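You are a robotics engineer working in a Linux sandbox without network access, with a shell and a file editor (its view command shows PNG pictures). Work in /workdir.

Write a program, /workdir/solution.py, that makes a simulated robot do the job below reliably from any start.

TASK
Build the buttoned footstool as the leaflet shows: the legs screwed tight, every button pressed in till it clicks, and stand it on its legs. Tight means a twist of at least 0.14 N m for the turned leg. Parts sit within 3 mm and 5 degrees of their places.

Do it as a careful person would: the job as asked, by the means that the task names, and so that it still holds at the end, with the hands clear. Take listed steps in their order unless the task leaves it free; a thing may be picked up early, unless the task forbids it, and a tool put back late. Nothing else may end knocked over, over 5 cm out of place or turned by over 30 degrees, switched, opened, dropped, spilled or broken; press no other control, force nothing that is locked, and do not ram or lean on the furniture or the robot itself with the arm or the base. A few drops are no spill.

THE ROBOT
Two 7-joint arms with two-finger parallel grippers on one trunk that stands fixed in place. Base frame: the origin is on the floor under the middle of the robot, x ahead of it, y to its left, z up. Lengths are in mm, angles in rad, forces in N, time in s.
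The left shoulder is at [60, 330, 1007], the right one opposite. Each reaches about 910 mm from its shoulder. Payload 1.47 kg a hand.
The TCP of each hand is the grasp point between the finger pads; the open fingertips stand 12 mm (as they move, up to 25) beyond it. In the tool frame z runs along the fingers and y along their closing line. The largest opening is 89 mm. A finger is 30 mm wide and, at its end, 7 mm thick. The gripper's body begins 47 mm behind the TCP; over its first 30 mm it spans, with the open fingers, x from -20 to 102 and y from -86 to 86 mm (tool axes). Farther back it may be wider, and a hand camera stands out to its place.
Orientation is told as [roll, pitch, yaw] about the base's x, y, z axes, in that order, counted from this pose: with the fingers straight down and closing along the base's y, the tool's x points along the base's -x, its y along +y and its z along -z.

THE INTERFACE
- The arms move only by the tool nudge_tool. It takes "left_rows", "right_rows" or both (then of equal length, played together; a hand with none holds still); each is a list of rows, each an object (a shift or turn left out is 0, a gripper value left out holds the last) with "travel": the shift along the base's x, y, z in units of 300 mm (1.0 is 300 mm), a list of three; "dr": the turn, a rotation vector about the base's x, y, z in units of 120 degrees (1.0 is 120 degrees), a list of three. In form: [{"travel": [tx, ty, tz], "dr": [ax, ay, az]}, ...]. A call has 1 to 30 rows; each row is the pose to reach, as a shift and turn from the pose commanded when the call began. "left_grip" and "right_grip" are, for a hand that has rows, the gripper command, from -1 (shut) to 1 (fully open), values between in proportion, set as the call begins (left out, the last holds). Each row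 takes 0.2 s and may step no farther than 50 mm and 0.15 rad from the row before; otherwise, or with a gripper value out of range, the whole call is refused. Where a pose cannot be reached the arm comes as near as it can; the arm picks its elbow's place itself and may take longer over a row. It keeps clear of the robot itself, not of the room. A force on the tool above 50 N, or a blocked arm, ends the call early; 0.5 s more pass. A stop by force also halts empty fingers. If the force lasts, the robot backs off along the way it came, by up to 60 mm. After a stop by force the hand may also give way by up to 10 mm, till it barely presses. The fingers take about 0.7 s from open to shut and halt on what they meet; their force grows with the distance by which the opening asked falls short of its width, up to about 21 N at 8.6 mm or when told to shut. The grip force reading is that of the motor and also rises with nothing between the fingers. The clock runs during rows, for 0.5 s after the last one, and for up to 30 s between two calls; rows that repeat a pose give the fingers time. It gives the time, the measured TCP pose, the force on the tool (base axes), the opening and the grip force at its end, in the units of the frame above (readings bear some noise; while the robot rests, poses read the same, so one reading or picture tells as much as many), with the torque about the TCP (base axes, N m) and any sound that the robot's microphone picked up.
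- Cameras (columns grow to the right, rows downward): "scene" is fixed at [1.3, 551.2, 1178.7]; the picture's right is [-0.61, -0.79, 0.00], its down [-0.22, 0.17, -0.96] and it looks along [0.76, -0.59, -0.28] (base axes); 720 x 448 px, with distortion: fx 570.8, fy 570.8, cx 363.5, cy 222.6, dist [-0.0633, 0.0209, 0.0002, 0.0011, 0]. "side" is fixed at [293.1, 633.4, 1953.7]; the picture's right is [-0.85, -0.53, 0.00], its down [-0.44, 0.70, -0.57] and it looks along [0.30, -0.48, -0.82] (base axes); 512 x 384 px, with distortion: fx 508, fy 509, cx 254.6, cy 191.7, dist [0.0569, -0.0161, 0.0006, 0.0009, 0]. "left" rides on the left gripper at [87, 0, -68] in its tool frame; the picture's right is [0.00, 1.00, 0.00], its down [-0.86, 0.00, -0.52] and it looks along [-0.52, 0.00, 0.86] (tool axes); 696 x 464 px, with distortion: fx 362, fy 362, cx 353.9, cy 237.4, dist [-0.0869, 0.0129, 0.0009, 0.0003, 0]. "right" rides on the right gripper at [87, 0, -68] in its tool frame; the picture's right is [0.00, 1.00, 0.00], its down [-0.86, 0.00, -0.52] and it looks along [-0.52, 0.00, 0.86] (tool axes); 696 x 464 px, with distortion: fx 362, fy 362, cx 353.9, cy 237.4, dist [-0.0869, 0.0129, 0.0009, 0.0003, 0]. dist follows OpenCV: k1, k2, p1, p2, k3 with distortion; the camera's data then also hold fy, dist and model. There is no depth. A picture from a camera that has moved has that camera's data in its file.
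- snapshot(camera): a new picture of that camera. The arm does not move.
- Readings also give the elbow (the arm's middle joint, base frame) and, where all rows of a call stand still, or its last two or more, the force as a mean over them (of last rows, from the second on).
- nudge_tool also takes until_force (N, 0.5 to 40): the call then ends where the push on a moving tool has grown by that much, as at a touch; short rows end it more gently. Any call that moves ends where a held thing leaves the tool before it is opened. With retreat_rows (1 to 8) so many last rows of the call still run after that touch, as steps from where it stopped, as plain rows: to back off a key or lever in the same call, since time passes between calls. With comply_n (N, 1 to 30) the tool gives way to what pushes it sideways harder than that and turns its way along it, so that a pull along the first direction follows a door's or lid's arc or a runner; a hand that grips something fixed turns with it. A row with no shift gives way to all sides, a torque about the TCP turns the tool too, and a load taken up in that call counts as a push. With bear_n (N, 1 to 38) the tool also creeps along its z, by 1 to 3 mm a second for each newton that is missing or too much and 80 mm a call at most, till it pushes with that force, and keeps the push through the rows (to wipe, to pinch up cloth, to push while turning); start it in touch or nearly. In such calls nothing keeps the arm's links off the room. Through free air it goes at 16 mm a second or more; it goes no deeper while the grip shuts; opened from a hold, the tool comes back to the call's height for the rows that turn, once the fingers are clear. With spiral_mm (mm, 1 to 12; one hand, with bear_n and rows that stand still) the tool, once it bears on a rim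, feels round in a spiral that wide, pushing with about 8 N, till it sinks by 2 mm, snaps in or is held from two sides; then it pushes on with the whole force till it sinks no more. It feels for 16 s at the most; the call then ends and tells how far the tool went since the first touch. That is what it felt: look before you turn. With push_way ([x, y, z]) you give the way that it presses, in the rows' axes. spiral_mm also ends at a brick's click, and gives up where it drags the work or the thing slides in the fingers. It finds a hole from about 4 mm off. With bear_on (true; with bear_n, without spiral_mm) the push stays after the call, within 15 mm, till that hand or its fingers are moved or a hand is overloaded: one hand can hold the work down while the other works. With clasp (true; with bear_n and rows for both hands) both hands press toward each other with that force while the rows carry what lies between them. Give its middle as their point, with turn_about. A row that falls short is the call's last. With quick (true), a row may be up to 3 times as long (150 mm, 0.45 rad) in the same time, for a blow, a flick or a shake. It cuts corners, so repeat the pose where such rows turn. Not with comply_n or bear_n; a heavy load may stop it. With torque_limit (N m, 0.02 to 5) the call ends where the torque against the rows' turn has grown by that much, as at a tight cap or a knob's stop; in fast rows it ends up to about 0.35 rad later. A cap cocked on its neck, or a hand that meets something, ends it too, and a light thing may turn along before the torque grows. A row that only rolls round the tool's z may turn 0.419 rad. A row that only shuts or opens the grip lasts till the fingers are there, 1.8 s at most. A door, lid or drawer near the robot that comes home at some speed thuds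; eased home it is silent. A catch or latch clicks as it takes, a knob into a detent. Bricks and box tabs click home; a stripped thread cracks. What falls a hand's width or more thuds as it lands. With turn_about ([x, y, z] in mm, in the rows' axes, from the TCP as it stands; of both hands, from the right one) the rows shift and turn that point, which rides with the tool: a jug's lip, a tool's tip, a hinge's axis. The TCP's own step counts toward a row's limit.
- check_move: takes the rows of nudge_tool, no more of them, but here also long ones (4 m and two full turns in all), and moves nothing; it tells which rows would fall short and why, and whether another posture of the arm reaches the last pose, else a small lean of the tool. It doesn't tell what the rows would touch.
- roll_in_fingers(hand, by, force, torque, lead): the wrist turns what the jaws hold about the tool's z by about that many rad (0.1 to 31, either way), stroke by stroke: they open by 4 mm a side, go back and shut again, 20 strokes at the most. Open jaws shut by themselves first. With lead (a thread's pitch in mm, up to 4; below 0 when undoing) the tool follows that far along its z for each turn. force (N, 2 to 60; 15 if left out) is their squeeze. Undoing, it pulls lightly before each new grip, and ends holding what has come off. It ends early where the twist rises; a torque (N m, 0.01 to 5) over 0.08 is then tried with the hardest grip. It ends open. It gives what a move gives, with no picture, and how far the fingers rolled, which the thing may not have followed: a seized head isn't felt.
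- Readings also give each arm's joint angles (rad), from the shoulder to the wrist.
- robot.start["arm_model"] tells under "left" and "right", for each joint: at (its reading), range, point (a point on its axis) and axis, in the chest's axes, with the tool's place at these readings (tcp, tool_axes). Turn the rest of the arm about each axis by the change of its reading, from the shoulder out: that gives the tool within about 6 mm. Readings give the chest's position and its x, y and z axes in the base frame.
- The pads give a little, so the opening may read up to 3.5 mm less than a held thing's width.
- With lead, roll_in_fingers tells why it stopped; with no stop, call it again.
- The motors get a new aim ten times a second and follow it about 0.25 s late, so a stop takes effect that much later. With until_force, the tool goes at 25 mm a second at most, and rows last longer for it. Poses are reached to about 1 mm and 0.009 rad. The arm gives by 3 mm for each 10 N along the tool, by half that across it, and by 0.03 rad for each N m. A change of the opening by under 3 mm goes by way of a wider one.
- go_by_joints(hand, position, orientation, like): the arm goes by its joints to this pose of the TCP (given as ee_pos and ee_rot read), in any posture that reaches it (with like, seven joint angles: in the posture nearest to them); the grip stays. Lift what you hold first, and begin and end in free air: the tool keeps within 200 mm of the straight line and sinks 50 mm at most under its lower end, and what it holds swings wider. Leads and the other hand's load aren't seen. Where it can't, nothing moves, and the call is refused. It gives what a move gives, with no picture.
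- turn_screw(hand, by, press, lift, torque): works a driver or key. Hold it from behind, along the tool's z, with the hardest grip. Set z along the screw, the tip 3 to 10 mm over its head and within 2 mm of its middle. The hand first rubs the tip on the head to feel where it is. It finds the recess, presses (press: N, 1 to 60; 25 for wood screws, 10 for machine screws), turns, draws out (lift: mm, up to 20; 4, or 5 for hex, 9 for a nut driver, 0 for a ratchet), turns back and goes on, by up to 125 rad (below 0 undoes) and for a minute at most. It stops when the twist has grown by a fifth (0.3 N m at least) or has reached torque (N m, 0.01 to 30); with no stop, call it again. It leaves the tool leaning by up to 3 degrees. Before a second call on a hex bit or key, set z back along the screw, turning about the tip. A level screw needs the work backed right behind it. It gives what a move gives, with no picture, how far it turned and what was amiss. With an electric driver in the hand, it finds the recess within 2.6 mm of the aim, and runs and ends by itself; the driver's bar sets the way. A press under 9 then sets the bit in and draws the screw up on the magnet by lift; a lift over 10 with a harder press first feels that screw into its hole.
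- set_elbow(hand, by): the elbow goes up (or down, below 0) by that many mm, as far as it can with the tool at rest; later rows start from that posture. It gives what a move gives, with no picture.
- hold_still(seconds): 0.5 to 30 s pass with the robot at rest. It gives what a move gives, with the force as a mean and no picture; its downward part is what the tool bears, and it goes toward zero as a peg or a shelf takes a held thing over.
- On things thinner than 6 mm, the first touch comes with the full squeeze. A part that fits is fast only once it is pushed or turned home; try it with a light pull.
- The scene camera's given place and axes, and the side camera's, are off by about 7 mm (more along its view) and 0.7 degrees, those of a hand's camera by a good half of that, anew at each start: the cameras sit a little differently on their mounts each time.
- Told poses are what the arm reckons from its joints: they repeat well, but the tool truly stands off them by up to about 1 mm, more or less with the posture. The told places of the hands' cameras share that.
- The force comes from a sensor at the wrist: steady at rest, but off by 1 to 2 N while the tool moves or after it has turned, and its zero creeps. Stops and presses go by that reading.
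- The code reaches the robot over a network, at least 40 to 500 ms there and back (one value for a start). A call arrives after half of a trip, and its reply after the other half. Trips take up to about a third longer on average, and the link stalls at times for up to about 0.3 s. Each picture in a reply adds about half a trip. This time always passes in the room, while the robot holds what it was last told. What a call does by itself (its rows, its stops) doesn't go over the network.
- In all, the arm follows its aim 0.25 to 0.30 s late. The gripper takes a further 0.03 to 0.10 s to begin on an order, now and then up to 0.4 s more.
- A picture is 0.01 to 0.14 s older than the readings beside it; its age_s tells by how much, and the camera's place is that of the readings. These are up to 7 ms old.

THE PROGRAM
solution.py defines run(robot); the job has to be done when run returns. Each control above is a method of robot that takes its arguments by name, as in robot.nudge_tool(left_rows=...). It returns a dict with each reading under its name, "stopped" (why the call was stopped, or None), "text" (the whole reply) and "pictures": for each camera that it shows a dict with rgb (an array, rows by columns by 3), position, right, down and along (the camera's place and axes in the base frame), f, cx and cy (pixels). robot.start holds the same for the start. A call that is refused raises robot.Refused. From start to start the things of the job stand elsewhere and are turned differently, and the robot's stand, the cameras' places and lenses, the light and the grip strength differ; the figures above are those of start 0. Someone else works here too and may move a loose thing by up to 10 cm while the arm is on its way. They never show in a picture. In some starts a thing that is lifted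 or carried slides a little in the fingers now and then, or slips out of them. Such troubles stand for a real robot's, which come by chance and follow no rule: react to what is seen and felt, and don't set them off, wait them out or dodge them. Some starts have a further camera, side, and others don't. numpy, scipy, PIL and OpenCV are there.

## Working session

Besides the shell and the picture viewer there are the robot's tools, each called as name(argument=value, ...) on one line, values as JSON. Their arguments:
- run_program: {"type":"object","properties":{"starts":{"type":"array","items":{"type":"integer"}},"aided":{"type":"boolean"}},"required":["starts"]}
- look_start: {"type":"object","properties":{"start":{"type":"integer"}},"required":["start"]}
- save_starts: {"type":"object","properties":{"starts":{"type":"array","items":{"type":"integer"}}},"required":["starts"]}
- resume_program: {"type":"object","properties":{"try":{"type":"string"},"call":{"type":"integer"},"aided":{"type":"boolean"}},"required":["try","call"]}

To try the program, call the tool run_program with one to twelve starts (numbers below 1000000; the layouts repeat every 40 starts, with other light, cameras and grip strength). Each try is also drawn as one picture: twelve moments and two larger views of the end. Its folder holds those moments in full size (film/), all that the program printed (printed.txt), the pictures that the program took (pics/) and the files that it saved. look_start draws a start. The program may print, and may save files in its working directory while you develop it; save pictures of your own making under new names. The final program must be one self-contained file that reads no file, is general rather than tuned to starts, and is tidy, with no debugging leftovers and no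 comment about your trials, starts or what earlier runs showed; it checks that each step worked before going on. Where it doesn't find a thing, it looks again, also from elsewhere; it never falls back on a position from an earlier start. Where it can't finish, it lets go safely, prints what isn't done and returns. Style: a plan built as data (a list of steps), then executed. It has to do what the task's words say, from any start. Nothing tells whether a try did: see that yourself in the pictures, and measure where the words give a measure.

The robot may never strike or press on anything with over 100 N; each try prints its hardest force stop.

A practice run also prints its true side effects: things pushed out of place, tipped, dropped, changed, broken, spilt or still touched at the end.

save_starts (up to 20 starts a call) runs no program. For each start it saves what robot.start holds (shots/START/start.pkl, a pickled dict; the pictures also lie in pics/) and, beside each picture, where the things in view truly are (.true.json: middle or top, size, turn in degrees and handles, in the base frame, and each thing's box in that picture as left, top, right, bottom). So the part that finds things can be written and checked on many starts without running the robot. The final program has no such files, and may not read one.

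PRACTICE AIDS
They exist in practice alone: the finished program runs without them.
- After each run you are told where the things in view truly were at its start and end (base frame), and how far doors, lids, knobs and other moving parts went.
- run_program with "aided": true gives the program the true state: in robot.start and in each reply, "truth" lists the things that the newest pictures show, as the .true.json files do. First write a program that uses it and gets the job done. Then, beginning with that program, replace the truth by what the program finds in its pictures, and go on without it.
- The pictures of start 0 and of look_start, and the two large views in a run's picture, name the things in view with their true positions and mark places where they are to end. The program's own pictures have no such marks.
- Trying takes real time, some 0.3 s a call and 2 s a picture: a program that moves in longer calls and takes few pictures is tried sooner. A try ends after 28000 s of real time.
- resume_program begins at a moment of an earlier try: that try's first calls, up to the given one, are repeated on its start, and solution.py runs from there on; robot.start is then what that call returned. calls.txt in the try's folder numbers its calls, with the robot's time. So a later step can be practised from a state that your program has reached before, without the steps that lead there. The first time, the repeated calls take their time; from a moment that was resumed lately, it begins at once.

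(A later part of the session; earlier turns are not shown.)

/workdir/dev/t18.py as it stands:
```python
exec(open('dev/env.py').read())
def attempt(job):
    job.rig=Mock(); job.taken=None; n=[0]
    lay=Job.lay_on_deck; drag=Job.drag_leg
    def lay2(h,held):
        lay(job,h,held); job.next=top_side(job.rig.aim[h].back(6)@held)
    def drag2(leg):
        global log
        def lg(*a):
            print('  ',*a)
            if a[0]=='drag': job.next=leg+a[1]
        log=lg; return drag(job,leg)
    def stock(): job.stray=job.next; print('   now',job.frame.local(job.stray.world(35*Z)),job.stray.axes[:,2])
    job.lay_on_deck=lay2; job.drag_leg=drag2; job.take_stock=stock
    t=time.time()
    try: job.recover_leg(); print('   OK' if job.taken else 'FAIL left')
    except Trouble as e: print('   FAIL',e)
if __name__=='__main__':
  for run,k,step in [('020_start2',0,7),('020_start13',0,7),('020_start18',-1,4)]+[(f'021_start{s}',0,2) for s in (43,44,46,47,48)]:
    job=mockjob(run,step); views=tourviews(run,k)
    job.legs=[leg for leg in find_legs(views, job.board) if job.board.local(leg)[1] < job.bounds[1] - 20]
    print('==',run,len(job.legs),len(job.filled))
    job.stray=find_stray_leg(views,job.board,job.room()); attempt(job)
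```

```bash
cd /workdir && sed -n 930,1450p solution.py
```

```text
    for head in list(peaks(grid, score * (room.clearance(grid) > 1), 0.05, 25))[:4]:
        ways = [Z]
        for reach in (4, 3):
            button, share = best_fit(fit(head, way, reach) for way in [*ways, *stem_ways(views, head, room)])
            head, ways = button.world(-5 * Z), [-button.axes[:, 2]]
        fits.append((button, share * (room.clearance(head) > 2)))
    button, share = best_fit(fits)
    return top_side(button) if share > 0.7 else None


# ---------------------------------------------------------------- the job

TIGHT = 0.25  # N m
PITCH = 1.25
FINGER_ROOM = 25  # beside a rail
HOOK = 38  # the slope of the finger that goes under the pad
STEEP = 52  # the pad's slope at which that finger can slide deeper
REST = {LEFT: (470, 380, 1060), RIGHT: (470, -270, 1060)}
OTHER = {LEFT: RIGHT, RIGHT: LEFT}

# Places and attitudes (lean, way, spin) from which the left hand sees all parts; the right hand mirrors them.
TOUR = [((600, 90, 970), (0, 0, 20)), ((660, 0, 960), (12, -30, 120)), ((650, 30, 960), (25, -15, 195)),
        ((680, 210, 990), (25, 0, 180)), ((700, 160, 960), (15, -20, 290))]
LOW_TOUR = [((535, 165, 920), (8, 0, 20)), ((535, 55, 920), (8, 0, 10))]

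# Grips on a fallen part: the hands, the opening and the arguments of grips_round. With the first, it can be set in.
LEG_GRIPS = [([RIGHT], 35, FOOT, [24, 48], [14, 11]),
             ([RIGHT, LEFT], 40, BELLY, [80, 95, 60, 112], [10, 7]),
             ([RIGHT, LEFT], 32, FOOT, [80, 95, 60, 112], [8])]
BUTTON_GRIPS = [([RIGHT], 33, -HEAD_GRIP, [30, 36], [9, 8], [0]),
                ([RIGHT, LEFT], 31, -HEAD_GRIP, [76, 60, 92, 45], [8, 6]),
                ([LEFT], 16, -31, [129, 110, 80], [7, 3])]


def search_pattern(spacing):
    """Level offsets: a spot itself, twice, then a ring about it."""
    return [0 * X] * 2 + [turn(Z, angle) @ X * spacing for angle in range(0, 360, 60)]


def between(stages, count):
    """So many rows of numbers from each stage to the next."""
    return [row for pair in zip(stages, stages[1:]) for row in np.linspace(*pair, count + 1)[1:]]


def sloped(toe, way, slope):
    """The pose of the pad when it slopes down toward its toe."""
    axes = turn(Z, way) @ turn(Y, slope)
    return Pose(toe - axes @ TOE, axes)


def under(heel, way, slope, width, overlap):
    """The tool's pose when its sloping lower finger reaches some way under the pad's heel."""
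    axes = tool_axes(90 - slope, way, 270)
    return Pose(heel - axes @ [0, -width / 2, tip_length(width) - overlap], axes)


class Job:
    """What is known of the parts, and the steps that put them together. Each step can be begun anew."""

    def __init__(self, robot):
        self.rig = Rig(robot)
        self.board = None  # the kit's board: its origin under the middle button, y along their row
        self.bounds = None  # the near, right and left bounds of the free room on the board
        self.fixtures = []  # the table, the board and its racks, as blocks
        self.frame = None
        self.pad = None
        self.pad_place = None
        self.rack = []  # the legs' places in their rack
        self.legs = []
        self.stray = None  # the pose of a leg or button that has fallen
        self.balked = []  # tool poses that a hand set out for and did not get to
        self.buttons = []
        self.taken = None  # the right hand's pose where it took the leg or button that it holds
        self.held = None  # the pose of that part in the hand
        self.hinge = None  # the tool's axis about which it leans from that part
        self.surveys = 0
        self.quarters = 0
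        self.filled = []
        self.strokes = 0
        self.padded = False
        self.threaded = set()  # the eyelets that have a button
        self.fastened = set()

    # ---- looking

    def park(self, hand):
        rest = Pose(REST[hand], tool_axes(0, 0, SIDE[hand] * 150))
        if np.linalg.norm(self.rig.aim[hand].at - rest.at) > 5:
            self.rig.travel(hand, rest)

    def tour(self, stations, rise=0):
        """Pictures of the work place, by one hand after the other."""
        views = []
        for hand in (RIGHT, LEFT):
            side = SIDE[hand]
            self.park(OTHER[hand])
            for (x, y, z), (lean, way, spin) in stations:
                self.rig.travel(hand, Pose([x, side * y, z + rise], tool_axes(lean, side * way, side * spin)))
                views.append(self.rig.look(hand))
        self.park(LEFT)
        return views

    def viewpoints(self, hand, point):
        """Pictures of a place, each from somewhere else."""
        way = self.rig.bearing(hand, point)
        for lean, swing, distance in ((30, 0, 175), (35, 20, 230), (30, -20, 200)):
            axes = tool_axes(lean, way + SIDE[hand] * swing)
            stand = Pose(point - axes @ [-35, 0, distance], axes)
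            if self.rig.reaches(hand, stand):
                self.rig.travel(hand, stand)
                yield self.rig.look(hand)

    def see_frame(self, views):
        frame = find_frame(views, self.frame, self.board.at[2])
        if frame is None:
            raise Trouble("the frame was not found")
        self.frame = frame

    def see_pad(self, views):
        """Finds the pad and, if it is over the stool, the stool too."""
        for view in views:
            pad = find_pad([view], self.pad, self.board.at[2])
            if pad is not None:
                self.pad = pad
                if self.pad_is_up():
                    self.frame = find_stool(view, self.frame, pad)
                return
        raise Trouble("the pad was not found")

    def pad_is_up(self):
        return self.pad.at[2] > self.board.at[2] + LEG_LENGTH + THICKNESS

    def rail_toward(self, way):
        """The middle of the upturned frame's rail that faces most nearly a given way."""
        middles = self.frame.world(np.array([X, Y, -X, -Y]) * [HALF_LENGTH - RAIL / 2, HALF_WIDTH - RAIL / 2, 0])
        return max(middles, key=lambda middle: unit(middle - self.frame.at) @ way)

    def feel_height(self, point):
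        rig = self.rig
        over = Pose(point + tip_length(SHUT) * Z, tool_axes(0, 0))
        rig.travel(LEFT, over + 120 * Z)
        rig.move(LEFT, over + 9 * Z, SHUT, rest=2)
        if not rig.shift(LEFT, -18 * Z, step=1, until_force=3):
            raise Trouble("the fingers did not meet the frame")
        height = rig.pose(LEFT).at[2] - tip_length(SHUT) + 0.8
        rig.move(LEFT, over + 120 * Z, OPEN)
        return height

    def survey(self):
        """Finds the parts, the free room between them, and how the hand cameras sit."""
        rig = self.rig
        self.surveys += 1
        views = self.tour(TOUR, 30 * (self.surveys - 1))
        self.frame = calibrate(views)[0]
        frame, rig.mounts, rig.tints = calibrate(views, self.feel_height(self.rail_toward(-X)))
        self.frame = same_way(frame, Pose(Z, turn(Z, -90)))
        for view in views:
            view.remount(rig.mounts[view.hand])
            view.tint = rig.tints[view.hand]
        floor = frame + -THICKNESS * Z
        self.legs, self.buttons = find_legs(views, floor), find_buttons(views, floor)
        self.pad = find_pad(views[::-1], Pose(Z), floor.at[2])
        if len(self.legs) < len(SOCKETS) or len(self.buttons) < len(HOLES) or self.pad is None:
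            raise Trouble("not all parts were found")
        self.rack, self.pad_place = list(self.legs), same_way(self.pad, Pose(Z))
        row = sorted(self.buttons, key=lambda button: button[1])
        self.board = Pose(at_height(np.mean(row, axis=0), floor.at[2]), turn(Z, heading(row[-1] - row[0]) - 90))
        self.bounds = (24, self.board.local(self.legs)[:, 1].max() + 33, self.board.local(self.pad.at)[1] - 89)
        self.fixtures = [(self.board + -9 * Z, 999, 999), (self.board @ Pose(142 * X), 170, 355),
                         (self.board + 30 * Z, 15, 195), (Pose(np.mean(self.legs, axis=0), self.board.axes), 68, 63),
                         *[(self.pad @ Pose([x, 0, -PAD_THICKNESS]), 8, 60) for x in (70, -70)]]

    def room(self, with_pad=True):
        tops = [(leg + LEG_LENGTH * Z, 17) for leg in self.legs]
        tops += [(foot, 17) for foot in self.frame.world(SOCKETS[self.filled] + LEG_LENGTH * Z)]
        tops += [(button, 11) for button in self.buttons]
        tops += [(self.pad.world(HOLES[index] + HEAD_HEIGHT * Z), 11) for index in self.threaded if with_pad]
        return Room(self.fixtures + frame_blocks(self.frame) + [(Pose(top), radius, radius) for top, radius in tops]
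                    + [(self.pad, PAD_LENGTH / 2, PAD_WIDTH / 2)] * with_pad)

    def settled(self, pose, corners, lift):
        """The nearest pose that keeps the corners in the free room, the lowest of them just above the board."""
        near, right, left = self.bounds
        points = self.board.local(pose.world(corners))
        low, high = points.min(0), points.max(0)
        return pose + self.board.axes @ [max(near - low[0], 0), max(right - low[1], 0) + min(left - high[1], 0),
                                         lift - low[2]]

    # ---- after trouble

    def let_go(self, keep=False):
        """Sets down what the hands hold and draws them clear; a leg or button may be kept for another go."""
        rig = self.rig
        rig.aim = {hand: rig.pose(hand) for hand in SIDE}
        if not rig.holds(RIGHT):
            self.taken = None
        if self.taken is not None:
            rig.withdraw(RIGHT, 0, REST[RIGHT][2] - 20)
            if keep:
                return
            rig.travel(RIGHT, self.taken + 180 * Z)
            self.taken = None
        holding = [hand for hand in SIDE if rig.holds(hand)]
        if holding:
            rig.move_both({hand: rig.aim[hand] + -180 * Z for hand in holding}, step=6, until_force=3)
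        for hand in SIDE:
            if rig.aim[hand].at[2] < REST[hand][2] - 20:
                rig.grip(hand, max(rig.width(hand) + 14, 38))
                rig.withdraw(hand, 45, REST[hand][2] - 40)

    def take_stock(self):
        """Looks at everything anew, and slides the upturned frame back if it is out of its place."""
        if self.board is None:
            return
        views = self.tour(TOUR, 95)
        floor = self.board.at[2]
        self.pad = find_pad(views, self.pad, floor) or self.pad
        if self.padded:
            self.level_pad()
        elif not self.pad_is_up():
            frame = find_frame(views, self.frame, floor)
            if frame is None and len(self.filled) == len(SOCKETS):
                frame = find_frame_on_side(views, self.frame, floor)
            self.frame = frame or self.frame
        self.buttons += [top for top in find_buttons(views, self.board) if abs(self.board.local(top)[0]) < 10
                         and all(flat_distance(top, known) > HEAD_WIDTH for known in self.buttons)]
        self.legs = [leg for leg in find_legs(views, self.board) if flat_distance(self.rack, leg).min() < 4]
        if self.leg_is_missing():
            self.stray = find_stray_leg(views, self.board, self.room())
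        if self.padded:
            self.count_buttons(views)
        if self.frame.axes[2, 2] > 0.7 and self.stray is None:
            self.slide_frame()

    def leg_is_missing(self):
        return self.taken is None and len(self.legs) + len(self.filled) < len(SOCKETS)

    def count_buttons(self, views):
        """Sees which eyelets have a button. One that is missing is looked for on the stool, then beside it."""
        self.threaded = self.fastened | set(self.head_offsets(views, range(len(HOLES))))
        if self.taken is None and len(self.buttons) + len(self.threaded) < len(HOLES):
            self.stray = find_stray_button(views, self.board, self.room(), range(132, 196, 4))
            if self.stray is None:
                views = views + self.tour(LOW_TOUR)
                for view in views:
                    view.hide(np.vstack([self.frame.world(FRAME_CORNERS), self.pad.world(PAD_CORNERS)]))
                self.stray = find_stray_button(views, self.board, self.room(), range(-8, 80, 4))

    # ---- a leg or button that has fallen

    def aloft(self, hand, tool):
        """A pose above another, clear of all parts and with the wrist a little nearer to the shoulder."""
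        lifted = Pose(at_height(tool.back(55).at, max(self.frame.at[2] + 165, tool.at[2] + 140)), tool.axes)
        return lifted.swung(lifted.at, turn(Z, self.rig.bearing(hand, tool.at)) @ Y, -10)

    def reach_in(self, hands, tools, width, touch=None):
        """Brings a hand to the roomiest, steepest and earliest of some poses. Tells which hand, if any."""
        rig = self.rig
        tools = [tool for tool in tools if tool.axes[2, 2] < -0.6 and abs(tool.back(WRIST).at[1]) < 380
                 and all(np.linalg.norm(tool.back(55).at - other.back(55).at) > 12 for other in self.balked)]
        plays = self.room().play(tools, width)
        merits = [min(play, 3) - 3 * tool.axes[2, 2] - 3 * abs(tool.axes[2, 1]) - 2 * rank / len(tools)
                  for rank, (tool, play) in enumerate(zip(tools, plays))]
        for tool in (tools[rank] for rank in np.argsort(merits)[::-1] if plays[rank] > 0.5):
            for hand in hands:
                if rig.reaches(hand, tool.back(55), self.aloft(hand, tool)) and rig.clears_wall(hand, tool + 5 * X):
                    self.park(OTHER[hand])
                    self.balked.append(tool)
                    rig.travel(hand, self.aloft(hand, tool), TUCK[hand])
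                    rig.move(hand, tool.back(55), None if rig.holds(hand) else width, step=20)
                    if rig.move(hand, tool.back(-6 if touch else 0), step=3, until_force=touch or 8) and not touch:
                        raise Trouble("the fingers met something on their way")
                    self.balked.pop()
                    return hand
        return None

    def draw_out(self, hand):
        tool = self.rig.aim[hand]
        self.rig.move(hand, tool + 25 * Z if self.rig.holds(hand) else tool.back(55), step=8)
        self.rig.move(hand, self.aloft(hand, tool), step=25)

    def leg_beds(self):
        """Poses in which a leg can lie inside the frame: those where the right hand can get at its foot, and all."""
        room = self.room()
        deck = self.frame.world([[x, y, 16 - DECK_DEPTH] for x in range(-60, 61, 15) for y in range(-45, 46, 15)])
        spots = sorted(deck, key=lambda spot: flat_distance(spot, self.rig.arms[RIGHT].shoulder))
        legs = [top_side(Pose(spot, turn(Z, way) @ turn(Y, -93.5)) @ Pose(-BELLY * Z))
                for way in (60, 45, 75, -15, 0, 95, -45) for spot in spots]
        ends = [[0, y, z] for y in (12, -12) for z in (-STUD, FOOT)]
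        legs = [leg for leg in legs if room.clearance(leg.world(ends)).min() > 12]
        plays = room.play([leg @ side_grip(FOOT, 48, 0, 0, 5) for leg in legs], 36)
        return [leg for leg, play in zip(legs, plays) if play > 6], legs

    def button_beds(self):
        """Poses in which a button can lie between the pad's eyelets: pointing away from the right arm, and others."""
        def leeway(button):
            points = self.pad.local(button.world([[0, y, -HEAD_GRIP] for y in (-22, 0, 22)] + [STEM_TIP]))
            gaps = flat_distance(points[:, None], HOLES)
            gaps[:, list(self.threaded)] -= 16
            return min(gaps.min(), ([PAD_LENGTH, PAD_WIDTH] - 2 * np.abs(points[1::2, :2])).min() / 2)

        spots = self.pad.world([[x, y, HEAD_WIDTH / 2] for x in range(-90, 91, 10) for y in range(-60, 21, 10)])
        return [[max((Pose(spot, turn(Z, way) @ turn(Y, -90)) for spot in spots), key=leeway) for way in ways]
                for ways in ((45, 20, 70, 0, 90, 105, -20), (130, -50, 160, -90, -130, 180))]

    def lay_down(self, hand, held):
        """Puts a fallen part down where it is easier to take."""
        for beds in self.button_beds() if self.padded else self.leg_beds():
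            tools = [bed @ Pose(0 * Z, turn(Z, roll)) @ held.inverse() for bed in beds for roll in range(0, 360, 12)]
            if self.reach_in([hand], tools, self.rig.width(hand) + 4, touch=2):
                self.rig.grip(hand, self.rig.width(hand) + 9)
                return
        raise Trouble("no place was found to lay the part down")

    def drag_leg(self, leg):
        """Two fingertips press on the fallen leg and draw it to where there is more room. Tells whether they could."""
        room = self.room()
        spine = leg.world(np.linspace(-5 * Z, FOOT * Z, 12))
        ways = [sign * unit(at_height(axis, 0)) for axis in leg.axes.T[1:] for sign in (1, -1)]
        for shift in (distance * way for distance in range(25, 200, 10) for way in ways):
            if (room.clearance(np.linspace(spine, spine + shift, 20)).min() > 9
                    and room.play(grips_round(leg + shift, BELLY, [90], [8]), 50).max() > 3):
                hand = self.rig.nearer_hand(leg.at)
                tools = [tool for tool in grips_round(leg, BELLY, [90, 75, 105, 65, 115], [-14])
                         if self.rig.arms[hand].spans(tool + (shift + 20 * X))]
                if self.reach_in([hand], tools, 12, touch=3):
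                    self.rig.shift(hand, shift, step=4, until_force=8)
                    self.rig.shift(hand, 150 * Z - 30 * X, step=20)
                    return True
        return False

    def recover(self, grips, width):
        """Takes the fallen part, ready to be set in. If it lies awkwardly, it is moved first or left for later."""
        rig = self.rig
        for _ in range(5):
            part, self.stray = self.stray, None
            if part is None:
                return
            for rank, (hands, opening, *grip) in enumerate(grips):
                hand = self.reach_in(hands, grips_round(part, *grip), opening)
                if hand:
                    break
            if rank == 0:
                self.take(part, width)
                self.draw_out(RIGHT)
                return
            if hand:
                rig.grip(hand, SHUT)
                if not rig.holds(hand):
                    raise Trouble("the fingers missed the fallen part")
                held = rig.pose(hand).inverse() @ part
                self.draw_out(hand)
                self.lay_down(hand, held)
                self.draw_out(hand)
            elif self.padded or not self.drag_leg(part):
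                return
            self.take_stock()

    # ---- legs

    def pick_leg(self, lean):
        """Draws the next leg from the rack."""
        rig = self.rig
        self.legs.sort(key=lambda leg: self.board.local(leg) @ [0.3, 1, 0])
        base = self.legs[-1]
        axes = tool_axes(lean, rig.bearing(RIGHT, base))
        rig.travel(RIGHT, Pose(base + 165 * Z, axes).back(6), TUCK[RIGHT])
        rig.move(RIGHT, Pose(base + 120 * Z, axes).back(6), 50, rest=1)
        leg, share = LEG.fit([rig.look(RIGHT)], Pose(base), np.diag([3, 3, 0.3]))
        if share < 0.5:
            raise Trouble("the leg is not where it was")
        rig.move(RIGHT, Pose(leg.at + 75 * Z, axes).back(6), step=20)
        self.take(leg, KNOB)
        self.legs.pop()
        rig.follow({RIGHT: [rig.aim[RIGHT] + rise * Z for rise in (6, 12, 18, 30, 45, 63)]})

    def take(self, part, width):
        rig = self.rig
        rig.grip(RIGHT, SHUT)
        if abs(rig.width(RIGHT) - width) > 4:
            raise Trouble("the fingers missed the part")
        self.taken = rig.pose(RIGHT)
        self.held = self.taken.inverse() @ part
        self.hinge = np.sign(self.held.axes[0, 2]) * Y

    def upright(self, way):
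        """The tool's axes when the held part is upright and the fingers lean a given way."""
        axes = self.held.axes.T
        return turn(Z, way - heading(np.cross(Z, axes @ self.hinge))) @ axes

    def see_held_leg(self, index):
        """Looks at the held leg and its socket with both hands."""
        rig = self.rig
        own, side, tool = rig.look(RIGHT), rig.look(LEFT), rig.pose(RIGHT)
        side.hide_fingers(tool, rig.width(RIGHT))
        frames = [find_frame([view], self.frame, self.board.at[2]) for view in (own, side)]
        self.frame = frames[0] or frames[1] or self.frame
        socket = (frames[1] or self.frame).world(SOCKETS[index])
        pixel = side.disc(socket, self.frame.axes, 7.5, 6)
        if pixel is not None:
            socket = side.on_plane(pixel[None], socket)[0]
        elif not any(frames):
            raise Trouble("the socket was not found")
        side.origin += self.frame.world(SOCKETS[index]) - socket
        self.held = tool.inverse() @ find_held_leg(side, own, tool @ self.held, tool)

    def sink_stud(self, goal):
        """Lowers the held leg, a little more firmly each time that it catches. Tells whether the stud went in."""
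        for force, step in ((2.5, 2), (4, 1), (6, 1)):
            self.rig.move(RIGHT, goal, step=step, until_force=force)
            if self.frame.local((self.rig.pose(RIGHT) @ self.held).world(-STUD * Z))[2] < -6:
                return True
        return False

    def set_leg(self, hand):
        """Stands a leg in the free socket nearest to a hand."""
        rig = self.rig
        index = min(set(range(len(SOCKETS))) - set(self.filled),
                    key=lambda free: flat_distance(self.frame.world(SOCKETS[free]), rig.arms[hand].shoulder))
        socket = self.frame.world(SOCKETS[index])
        way = rig.bearing(RIGHT, socket)

        def stud_at(offset):
            axes = self.upright(way)
            return Pose(self.frame.world(SOCKETS[index]) + offset - axes @ self.held.world(-STUD * Z), axes)

        if self.taken is None and self.stray is None and not self.legs:
            self.take_stock()
        self.recover(LEG_GRIPS, KNOB)
        if self.taken is not None:
            way -= 40
            self.park(LEFT)
            rig.travel(RIGHT, stud_at(110 * Z), TUCK[RIGHT])
        elif not self.legs:
            raise Trouble("no further leg could be taken up")
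        watches = [Pose(socket + 55 * Z, tool_axes(32, way - side, 0)) @ Pose([35, 0, -225])
                   for side in (85, 70, 55, 40)]
        rig.travel(LEFT, next((watch for watch in watches if rig.reaches(LEFT, watch)), watches[-1]))
        if self.taken is None:
            self.pick_leg(np.interp(flat_distance(socket, rig.arms[RIGHT].shoulder), [660, 730], [15, 24]))
        for offset in search_pattern(1.4):
            rig.move(RIGHT, stud_at(30 * Z), step=25, rest=1)
            self.see_held_leg(index)
            if flat_distance(socket, self.frame.world(SOCKETS[index])) > 15:
                raise Trouble("the frame is not where it was")
            if np.linalg.norm(stud_at(30 * Z).at - rig.aim[RIGHT].at) > 5:
                rig.move(RIGHT, stud_at(30 * Z), step=10, rest=1)
                self.see_held_leg(index)
            rig.move(RIGHT, stud_at(offset + 5 * Z), step=15)
            if self.sink_stud(stud_at(offset - 9 * Z)):
                break
        else:
            raise Trouble("the stud did not find its socket")
        rig.grip(RIGHT, 46)
        self.taken, self.strokes = None, 4
        rig.shift(RIGHT, 70 * Z, step=25)
        self.see_leg(hand, index)
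        self.filled.append(index)

    def see_leg(self, hand, index):
        """The pose of the leg in a socket."""
        socket, gap = self.frame.world(SOCKETS[index]), self.strokes * PITCH
        self.park(OTHER[hand])
        self.rig.travel(hand, Pose(socket + 137 * Z, tool_axes(8, self.rig.bearing(hand, socket))), TUCK[hand])
        view = self.rig.look(hand)
        self.frame = find_frame([view], self.frame, self.board.at[2]) or self.frame
        leg, share = LEG.fit([view], self.frame @ Pose(SOCKETS[index] + gap * Z), np.diag([0.5, 0.5, 4]),
                             [0.006 * gap * X, 0.006 * gap * Y])
        if share < 0.5 or flat_distance(leg.at, socket) > 15:
            raise Trouble("the leg does not stand where it should")
        return leg

    def screw_leg(self, hand):
        """Spins the last leg down with long, light strokes, then tightens it."""
        rig = self.rig
        socket = at_height(self.see_leg(hand, self.filled[-1]).at, self.frame.at[2])
        way = rig.bearing(hand, socket)
        middle = Pose(socket + 84 * Z, tool_axes(0, way))
        rig.move(hand, middle + 30 * Z, 42)
        rig.move(hand, middle, step=15)
        spare = np.degrees(rig.reply[hand + "_joint angles"][6])
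        stroke = [middle.swung(middle.at, Z, angle + spare) for angle in np.linspace(160, -160, 15)]
        wind_up = [middle.swung(middle.at, Z, angle) for angle in np.linspace(0, 160 + spare, 10)[1:]]
        while self.strokes:
            self.strokes -= 1
            rig.follow({hand: wind_up})
            rig.grip(hand, KNOB - 4, rest=1)
            rig.follow({hand: stroke[1:]})
            rig.grip(hand, 38, rest=0)
            wind_up = stroke[-2::-1]
            if not self.strokes:
                rig.follow({hand: wind_up[:9]})
        reply = rig.call("roll_in_fingers", hand=hand, by=20, force=15, torque=TIGHT, lead=PITCH)
        rig.aim[hand] = rig.pose(hand)
        rig.grip(hand, 50, rest=0)
        rig.move(hand, Pose(socket + 135 * Z, turn(turn(Z, way) @ Y, -8) @ rig.aim[hand].axes), step=25)
        why = (reply["stopped"] or "").replace("the torque asked for", f"{TIGHT} N m")
        if not any(float(twist) > 0.75 * TIGHT for twist in re.findall(r"([\d.]+) N m", why)):
            raise Trouble("the leg did not come tight")
        if self.see_leg(hand, self.filled[-1]).at[2] - socket[2] > 3:
            raise Trouble("the leg's collar does not sit on the frame")

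    def rail_pinch(self):
        """The left hand's pose on the left rail, in the frame's axes; on the near rail, if it has no room there."""
        for way, veer in ((70, -90), (160, 90)):
            rail = self.rail_toward(turn(Z, way) @ X)
            lean = np.interp(flat_distance(rail, self.rig.arms[LEFT].shoulder), [760, 850], [12, 35])
            tool = Pose(rail - (18 - lean / 4) * Z, tool_axes(lean, heading(rail - self.frame.at) + veer)).back(24)
            if self.room().play([tool], 34)[0] > -1:
                return self.frame.inverse() @ tool
        raise Trouble("there is no room to take the frame")

    def turn_frame(self, quarters):
        """Turns the frame to so many quarters from how it lay at first. A fallen leg is first taken out of its way."""
        if self.leg_is_missing():
            self.take_stock()
            self.recover(LEG_GRIPS, KNOB)
        self.quarters = quarters
        self.slide_frame()

    def slide_frame(self):
```

```bash
cd /workdir && ls runs/045_start39/pics/*.png | tail -22; awk '{print $1,$2,$4}' runs/045_start39/calls.txt | sed -n 135,260p | tr '\n' ';'; echo; cat dev/mont.py; cat dev/t19.py | head -70; cat dev/mk.py; cat dev/hook.py
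```

```text
runs/045_start39/pics/349_left.png
runs/045_start39/pics/351_left.png
runs/045_start39/pics/356_right.png
runs/045_start39/pics/358_right.png
runs/045_start39/pics/360_right.png
runs/045_start39/pics/362_right.png
runs/045_start39/pics/364_right.png
runs/045_start39/pics/368_left.png
runs/045_start39/pics/370_left.png
runs/045_start39/pics/372_left.png
runs/045_start39/pics/374_left.png
runs/045_start39/pics/376_left.png
runs/045_start39/pics/381_right.png
runs/045_start39/pics/383_right.png
runs/045_start39/pics/385_right.png
runs/045_start39/pics/387_right.png
runs/045_start39/pics/389_right.png
runs/045_start39/pics/393_left.png
runs/045_start39/pics/396_left.png
runs/045_start39/pics/398_left.png
runs/045_start39/pics/400_left.png
runs/045_start39/pics/402_left.png
135 320.1 snapshot;136 322.1 go_by_joints;137 324.4 nudge_tool;138 326.8 nudge_tool;139 328.7 nudge_tool;140 335.8 nudge_tool;141 337.5 nudge_tool;142 338.8 nudge_tool;143 340.5 nudge_tool;144 342.8 go_by_joints;145 345.1 go_by_joints;146 345.5 snapshot;147 348.1 go_by_joints;148 350.5 go_by_joints;149 353.3 go_by_joints;150 355.6 nudge_tool;151 356.0 snapshot;152 357.8 nudge_tool;153 359.7 nudge_tool;154 361.8 nudge_tool;155 362.9 nudge_tool;156 364.6 nudge_tool;157 366.3 nudge_tool;158 367.4 nudge_tool;159 369.2 nudge_tool;160 370.7 nudge_tool;161 372.2 nudge_tool;162 374.9 go_by_joints;163 377.5 go_by_joints;164 379.9 go_by_joints;165 382.2 go_by_joints;166 382.6 snapshot;167 385.3 go_by_joints;168 385.7 snapshot;169 388.9 go_by_joints;170 389.2 snapshot;171 390.9 go_by_joints;172 391.3 snapshot;173 394.3 go_by_joints;174 394.7 snapshot;175 397.2 go_by_joints;176 399.6 go_by_joints;177 402.6 go_by_joints;178 403.0 snapshot;179 405.8 go_by_joints;180 406.1 snapshot;181 409.3 go_by_joints;182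 409.7 snapshot;183 411.3 go_by_joints;184 411.7 snapshot;185 414.7 go_by_joints;186 415.1 snapshot;187 417.8 go_by_joints;188 420.3 go_by_joints;189 430.3 go_by_joints;190 432.9 go_by_joints;191 434.9 go_by_joints;192 436.4 nudge_tool;193 436.8 snapshot;194 438.6 nudge_tool;195 440.5 nudge_tool;196 442.6 nudge_tool;197 446.8 nudge_tool;198 447.2 snapshot;199 447.7 snapshot;200 450.2 nudge_tool;201 452.5 nudge_tool;202 454.3 nudge_tool;203 455.9 nudge_tool;204 458.1 go_by_joints;205 460.4 go_by_joints;206 462.7 go_by_joints;207 463.1 snapshot;208 464.5 go_by_joints;209 464.8 snapshot;210 466.5 nudge_tool;211 467.8 nudge_tool;212 470.5 nudge_tool;213 472.1 nudge_tool;214 475.8 nudge_tool;215 477.1 nudge_tool;216 480.8 nudge_tool;217 482.4 nudge_tool;218 486.1 nudge_tool;219 487.4 nudge_tool;220 491.2 nudge_tool;221 493.1 nudge_tool;222 497.6 nudge_tool;223 499.8 nudge_tool;224 503.6 nudge_tool;225 505.2 nudge_tool;226 509.7 nudge_tool;227 511.9 nudge_tool;228 514.6 nudge_tool;229 531.2 roll_in_fingers;230 532.5 nudge_tool;231 534.1 nudge_tool;232 536.5 go_by_joints;233 536.8 snapshot;234 539.8 go_by_joints;235 543.2 go_by_joints;236 543.5 snapshot;237 546.3 go_by_joints;238 546.7 snapshot;239 549.8 go_by_joints;240 550.2 snapshot;241 552.7 go_by_joints;242 553.1 snapshot;243 556.9 go_by_joints;244 557.3 snapshot;245 559.9 go_by_joints;246 562.2 go_by_joints;247 566.1 go_by_joints;248 566.5 snapshot;249 569.2 go_by_joints;250 569.6 snapshot;251 572.8 go_by_joints;252 573.1 snapshot;253 575.6 go_by_joints;254 576.0 snapshot;255 579.8 go_by_joints;256 580.2 snapshot;257 582.9 go_by_joints;258 585.4 go_by_joints;259 598.8 go_by_joints;260 599.1 snapshot;
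import sys,cv2,numpy as np
# usage: mont.py out cols scale rot files...
out,cols,sc,rot=sys.argv[1],int(sys.argv[2]),float(sys.argv[3]),int(sys.argv[4])
ims=[cv2.imread(f) for f in sys.argv[5:]]
if rot: ims=[i[::-1,::-1] if i.shape[1]==696 else i for i in ims]
h=max(i.shape[0] for i in ims); w=max(i.shape[1] for i in ims)
ims=[cv2.resize(cv2.copyMakeBorder(i,0,h-i.shape[0],0,w-i.shape[1],0),None,fx=sc,fy=sc,interpolation=cv2.INTER_CUBIC if sc>1 else cv2.INTER_AREA) for i in ims]
while len(ims)%cols: ims.append(ims[0]*0)
cv2.imwrite(out,np.vstack([np.hstack(ims[r:r+cols]) for r in range(0,len(ims),cols)]))
__name__='x'; exec(open('dev/t18.py').read())
import io,contextlib
rng=np.random.default_rng(1)
for run,step in (('020_start1',7),('020_start9',9),('020_start14',4),('020_start15',1)):
    n=0; res=[]
    while n<25:
        job=mockjob(run,step); job.legs=sorted(job.legs,key=lambda leg: job.board.local(leg) @ [0.3, 1, 0])[:-1]; room=job.room()
        xy=job.board.world([rng.uniform(20,260),rng.uniform(-330,130),0]); w=rng.uniform(0,360)
        for h in (16,34):
            leg=top_side(Pose(xy+h*Z,turn(Z,w)@turn(Y,-93.5))@Pose(-35*Z)); c=room.clearance(leg.world(np.r_[LEG.surface[::7],[[0,0,-15]]]))
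            if c.min()>-1 and np.all(room.clearance(leg.world([[17.5,0,10],[13,0,80]]))<1.5): break
        else: continue
        n+=1; job.stray=leg; s=io.StringIO(); t=time.time()
        with contextlib.redirect_stdout(s): attempt(job)
        s=s.getvalue(); res.append('D'*s.count('drag')+str(s.count('now'))+('F' if 'FAIL' in s else '')+('(%.0fs)'%(time.time()-t) if time.time()-t>8 else ''))
        if 'FAIL' in s: print('  ',job.board.local(leg.world(35*Z)).round(),job.frame.local(leg.world(35*Z)).round(),round(w),s.split('FAIL')[1].strip())
    print(run,step,*res)
"""mk.py [--from RUN STEP] [--to STEP] [--extra FILE] [--final]"""
import sys,glob,pickle
a=sys.argv[1:]
s=''.join(open(f).read() for f in sorted(glob.glob('/workdir/src/*.py')))
if '--final' not in a:
    st,first,base,last=b'',0,0,None
    if '--from' in a:
        run,first=a[a.index('--from')+1],int(a[a.index('--from')+2])
        st=open(f'{run}/state_{first}.pkl','rb').read(); base=pickle.loads(st)['call']; print('resume',run,'call',base)
    if '--to' in a: last=int(a[a.index('--to')+1])
    if '--extra' in a: s+='\n\n'+open(a[a.index('--extra')+1]).read()
    s+=f'\n_STATE={st!r}\n_FIRST={first}\n_LAST={last}\n_BASE={base}\n'+open('/workdir/dev/hook.py').read()
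else:
    import re
    s=re.sub(r'(?m)^ *log\(.*\n','',s)
compile(s,'s','exec'); open('/workdir/solution.py','w').write(s)


# ======== dev hook
import pickle as _pk, traceback as _tb, time as _tm
np.set_printoptions(precision=2, suppress=True, linewidth=200)
_N = [_BASE]; _TR = {}
def log(*a):
    with open('log.txt', 'a') as f: print('   #', *[round(float(x), 2) if isinstance(x, float) else x for x in a], file=f)
_call = Rig.call
def _logged(self, name, **kw):
    try: o = _call(self, name, **kw)
    except Trouble as e:
        log('REFUSED', e); raise
    _N[0] += 1
    with open('log.txt', 'a') as f:
        if name == 'snapshot':
            print(_N[0], 'snap', kw['camera'], file=f)
            _pk.dump({'pic': o['pictures'][kw['camera']], 'cam': kw['camera'], 'truth': o.get('truth'), 'mounts': self.mounts, 'tints': self.tints, 'read': {k: v for k, v in self.reply.items() if k != 'pictures'}}, open('v%03d.pkl' % _N[0], 'wb'))
            for t in o.get('truth') or []:
                k = (t['name'], tuple(t['centre']), t.get('yaw'), t.get('tilt'))
                if k not in _TR and 'board' not in t['name'] and 'leaflet' not in t['name']:
                    _TR[k] = 1; print('      TRUE', *k, t.get('foot_top_z'), file=f)
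        elif 'left_ee_pos' in o:
            hs = [h for h in SIDE if h + '_rows' in kw or kw.get('hand') == h] or list(SIDE)
            for h in hs:
                print(_N[0], name[:5], h[0].upper(), 't', o['t'], o[h + '_ee_pos'], 'F', o[h + '_force'], 'T', o[h + '_wrist_torque'], 'w', o[h + '_width'], 'g', o[h + '_grip_force'], 'q', np.round(o[h + '_joint angles'], 1).tolist(), 'ey', round(o[h + '_elbow'][1]), file=f)
            ex = [l for l in o['text'].split('\n') if not l.startswith(('left_', 'right_', 't:', 'chest', 'pictures', 'truth', 'left joints allow', 'right joints allow'))]
            if ex: print('      !', ' | '.join(ex).replace("the force on the tool changed by as much as was asked; the commanded pose now lies on the row's line, as far along as the tool got", 'touch')[:500], file=f)
        else: print(_N[0], name, o['text'][:300].replace('\n', ' | '), file=f)
    return o
Rig.call = _logged
_init = Job.__init__
def _init2(self, robot):
    st = _pk.loads(_STATE) if _STATE else None
    if st:
        for k, v in st['start'].items(): robot.start[k] = v
    _init(self, robot)
    for t in robot.start.get('truth') or []: _TR[(t['name'], tuple(t['centre']), t.get('yaw'), t.get('tilt'))] = 1
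    if st:
        self.__dict__.update(_un(st['job'])); self.rig.mounts = st['mounts']; self.rig.tints = st.get('tints', self.rig.tints); self.rig.aim = _un(st['aim'])
        self.fastened = set(self.fastened); self.threaded |= self.fastened
Job.__init__ = _init2
def _en(v):
    if isinstance(v, Pose): return ('POSE', v.at.tolist(), v.axes.tolist())
    if isinstance(v, dict): return {k: _en(x) for k, x in v.items()}
    if isinstance(v, (list, tuple)): return type(v)(_en(x) for x in v)
    return v
def _un(v):
    if isinstance(v, tuple) and len(v) == 3 and isinstance(v[0], str) and v[0] == 'POSE': return Pose(v[1], v[2])
    if isinstance(v, dict): return {k: _un(x) for k, x in v.items()}
    if isinstance(v, (list, tuple)): return type(v)(_un(x) for x in v)
    return v
def _dump(job, i):
    _pk.dump({'call': _N[0], 'job': _en({k: v for k, v in job.__dict__.items() if k != 'rig'}), 'mounts': job.rig.mounts, 'tints': job.rig.tints, 'aim': _en(job.rig.aim),
              'start': {k: job.rig.robot.start[k] for k in ('arm_model', 'chest position', 'chest axes')}}, open('state_%d.pkl' % i, 'wb'))
def _wrap(i, name, step):
    def go(job, *a):
        log('=== STEP', i, name, 'call', _N[0], 't', job.rig.reply['t'], 'cpu %.0f' % _tm.process_time())
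        try: r = step(job, *a)
        except Exception as e:
            log('TROUBLE', repr(e), _tb.format_exc() if not isinstance(e, Trouble) else [f.name for f in _tb.extract_tb(e.__traceback__)]); raise
        _dump(job, i + 1)
        return r
    return go
PLAN = [(s[0], _wrap(i, s[0], s[1]), *s[2:]) for i, s in enumerate(PLAN)][_FIRST:_LAST]

_run = run
def run(robot):
    try: _run(robot)
    except Exception as e:
        log('CRASH', _tb.format_exc()); print('CRASH', repr(e)[:200])
```

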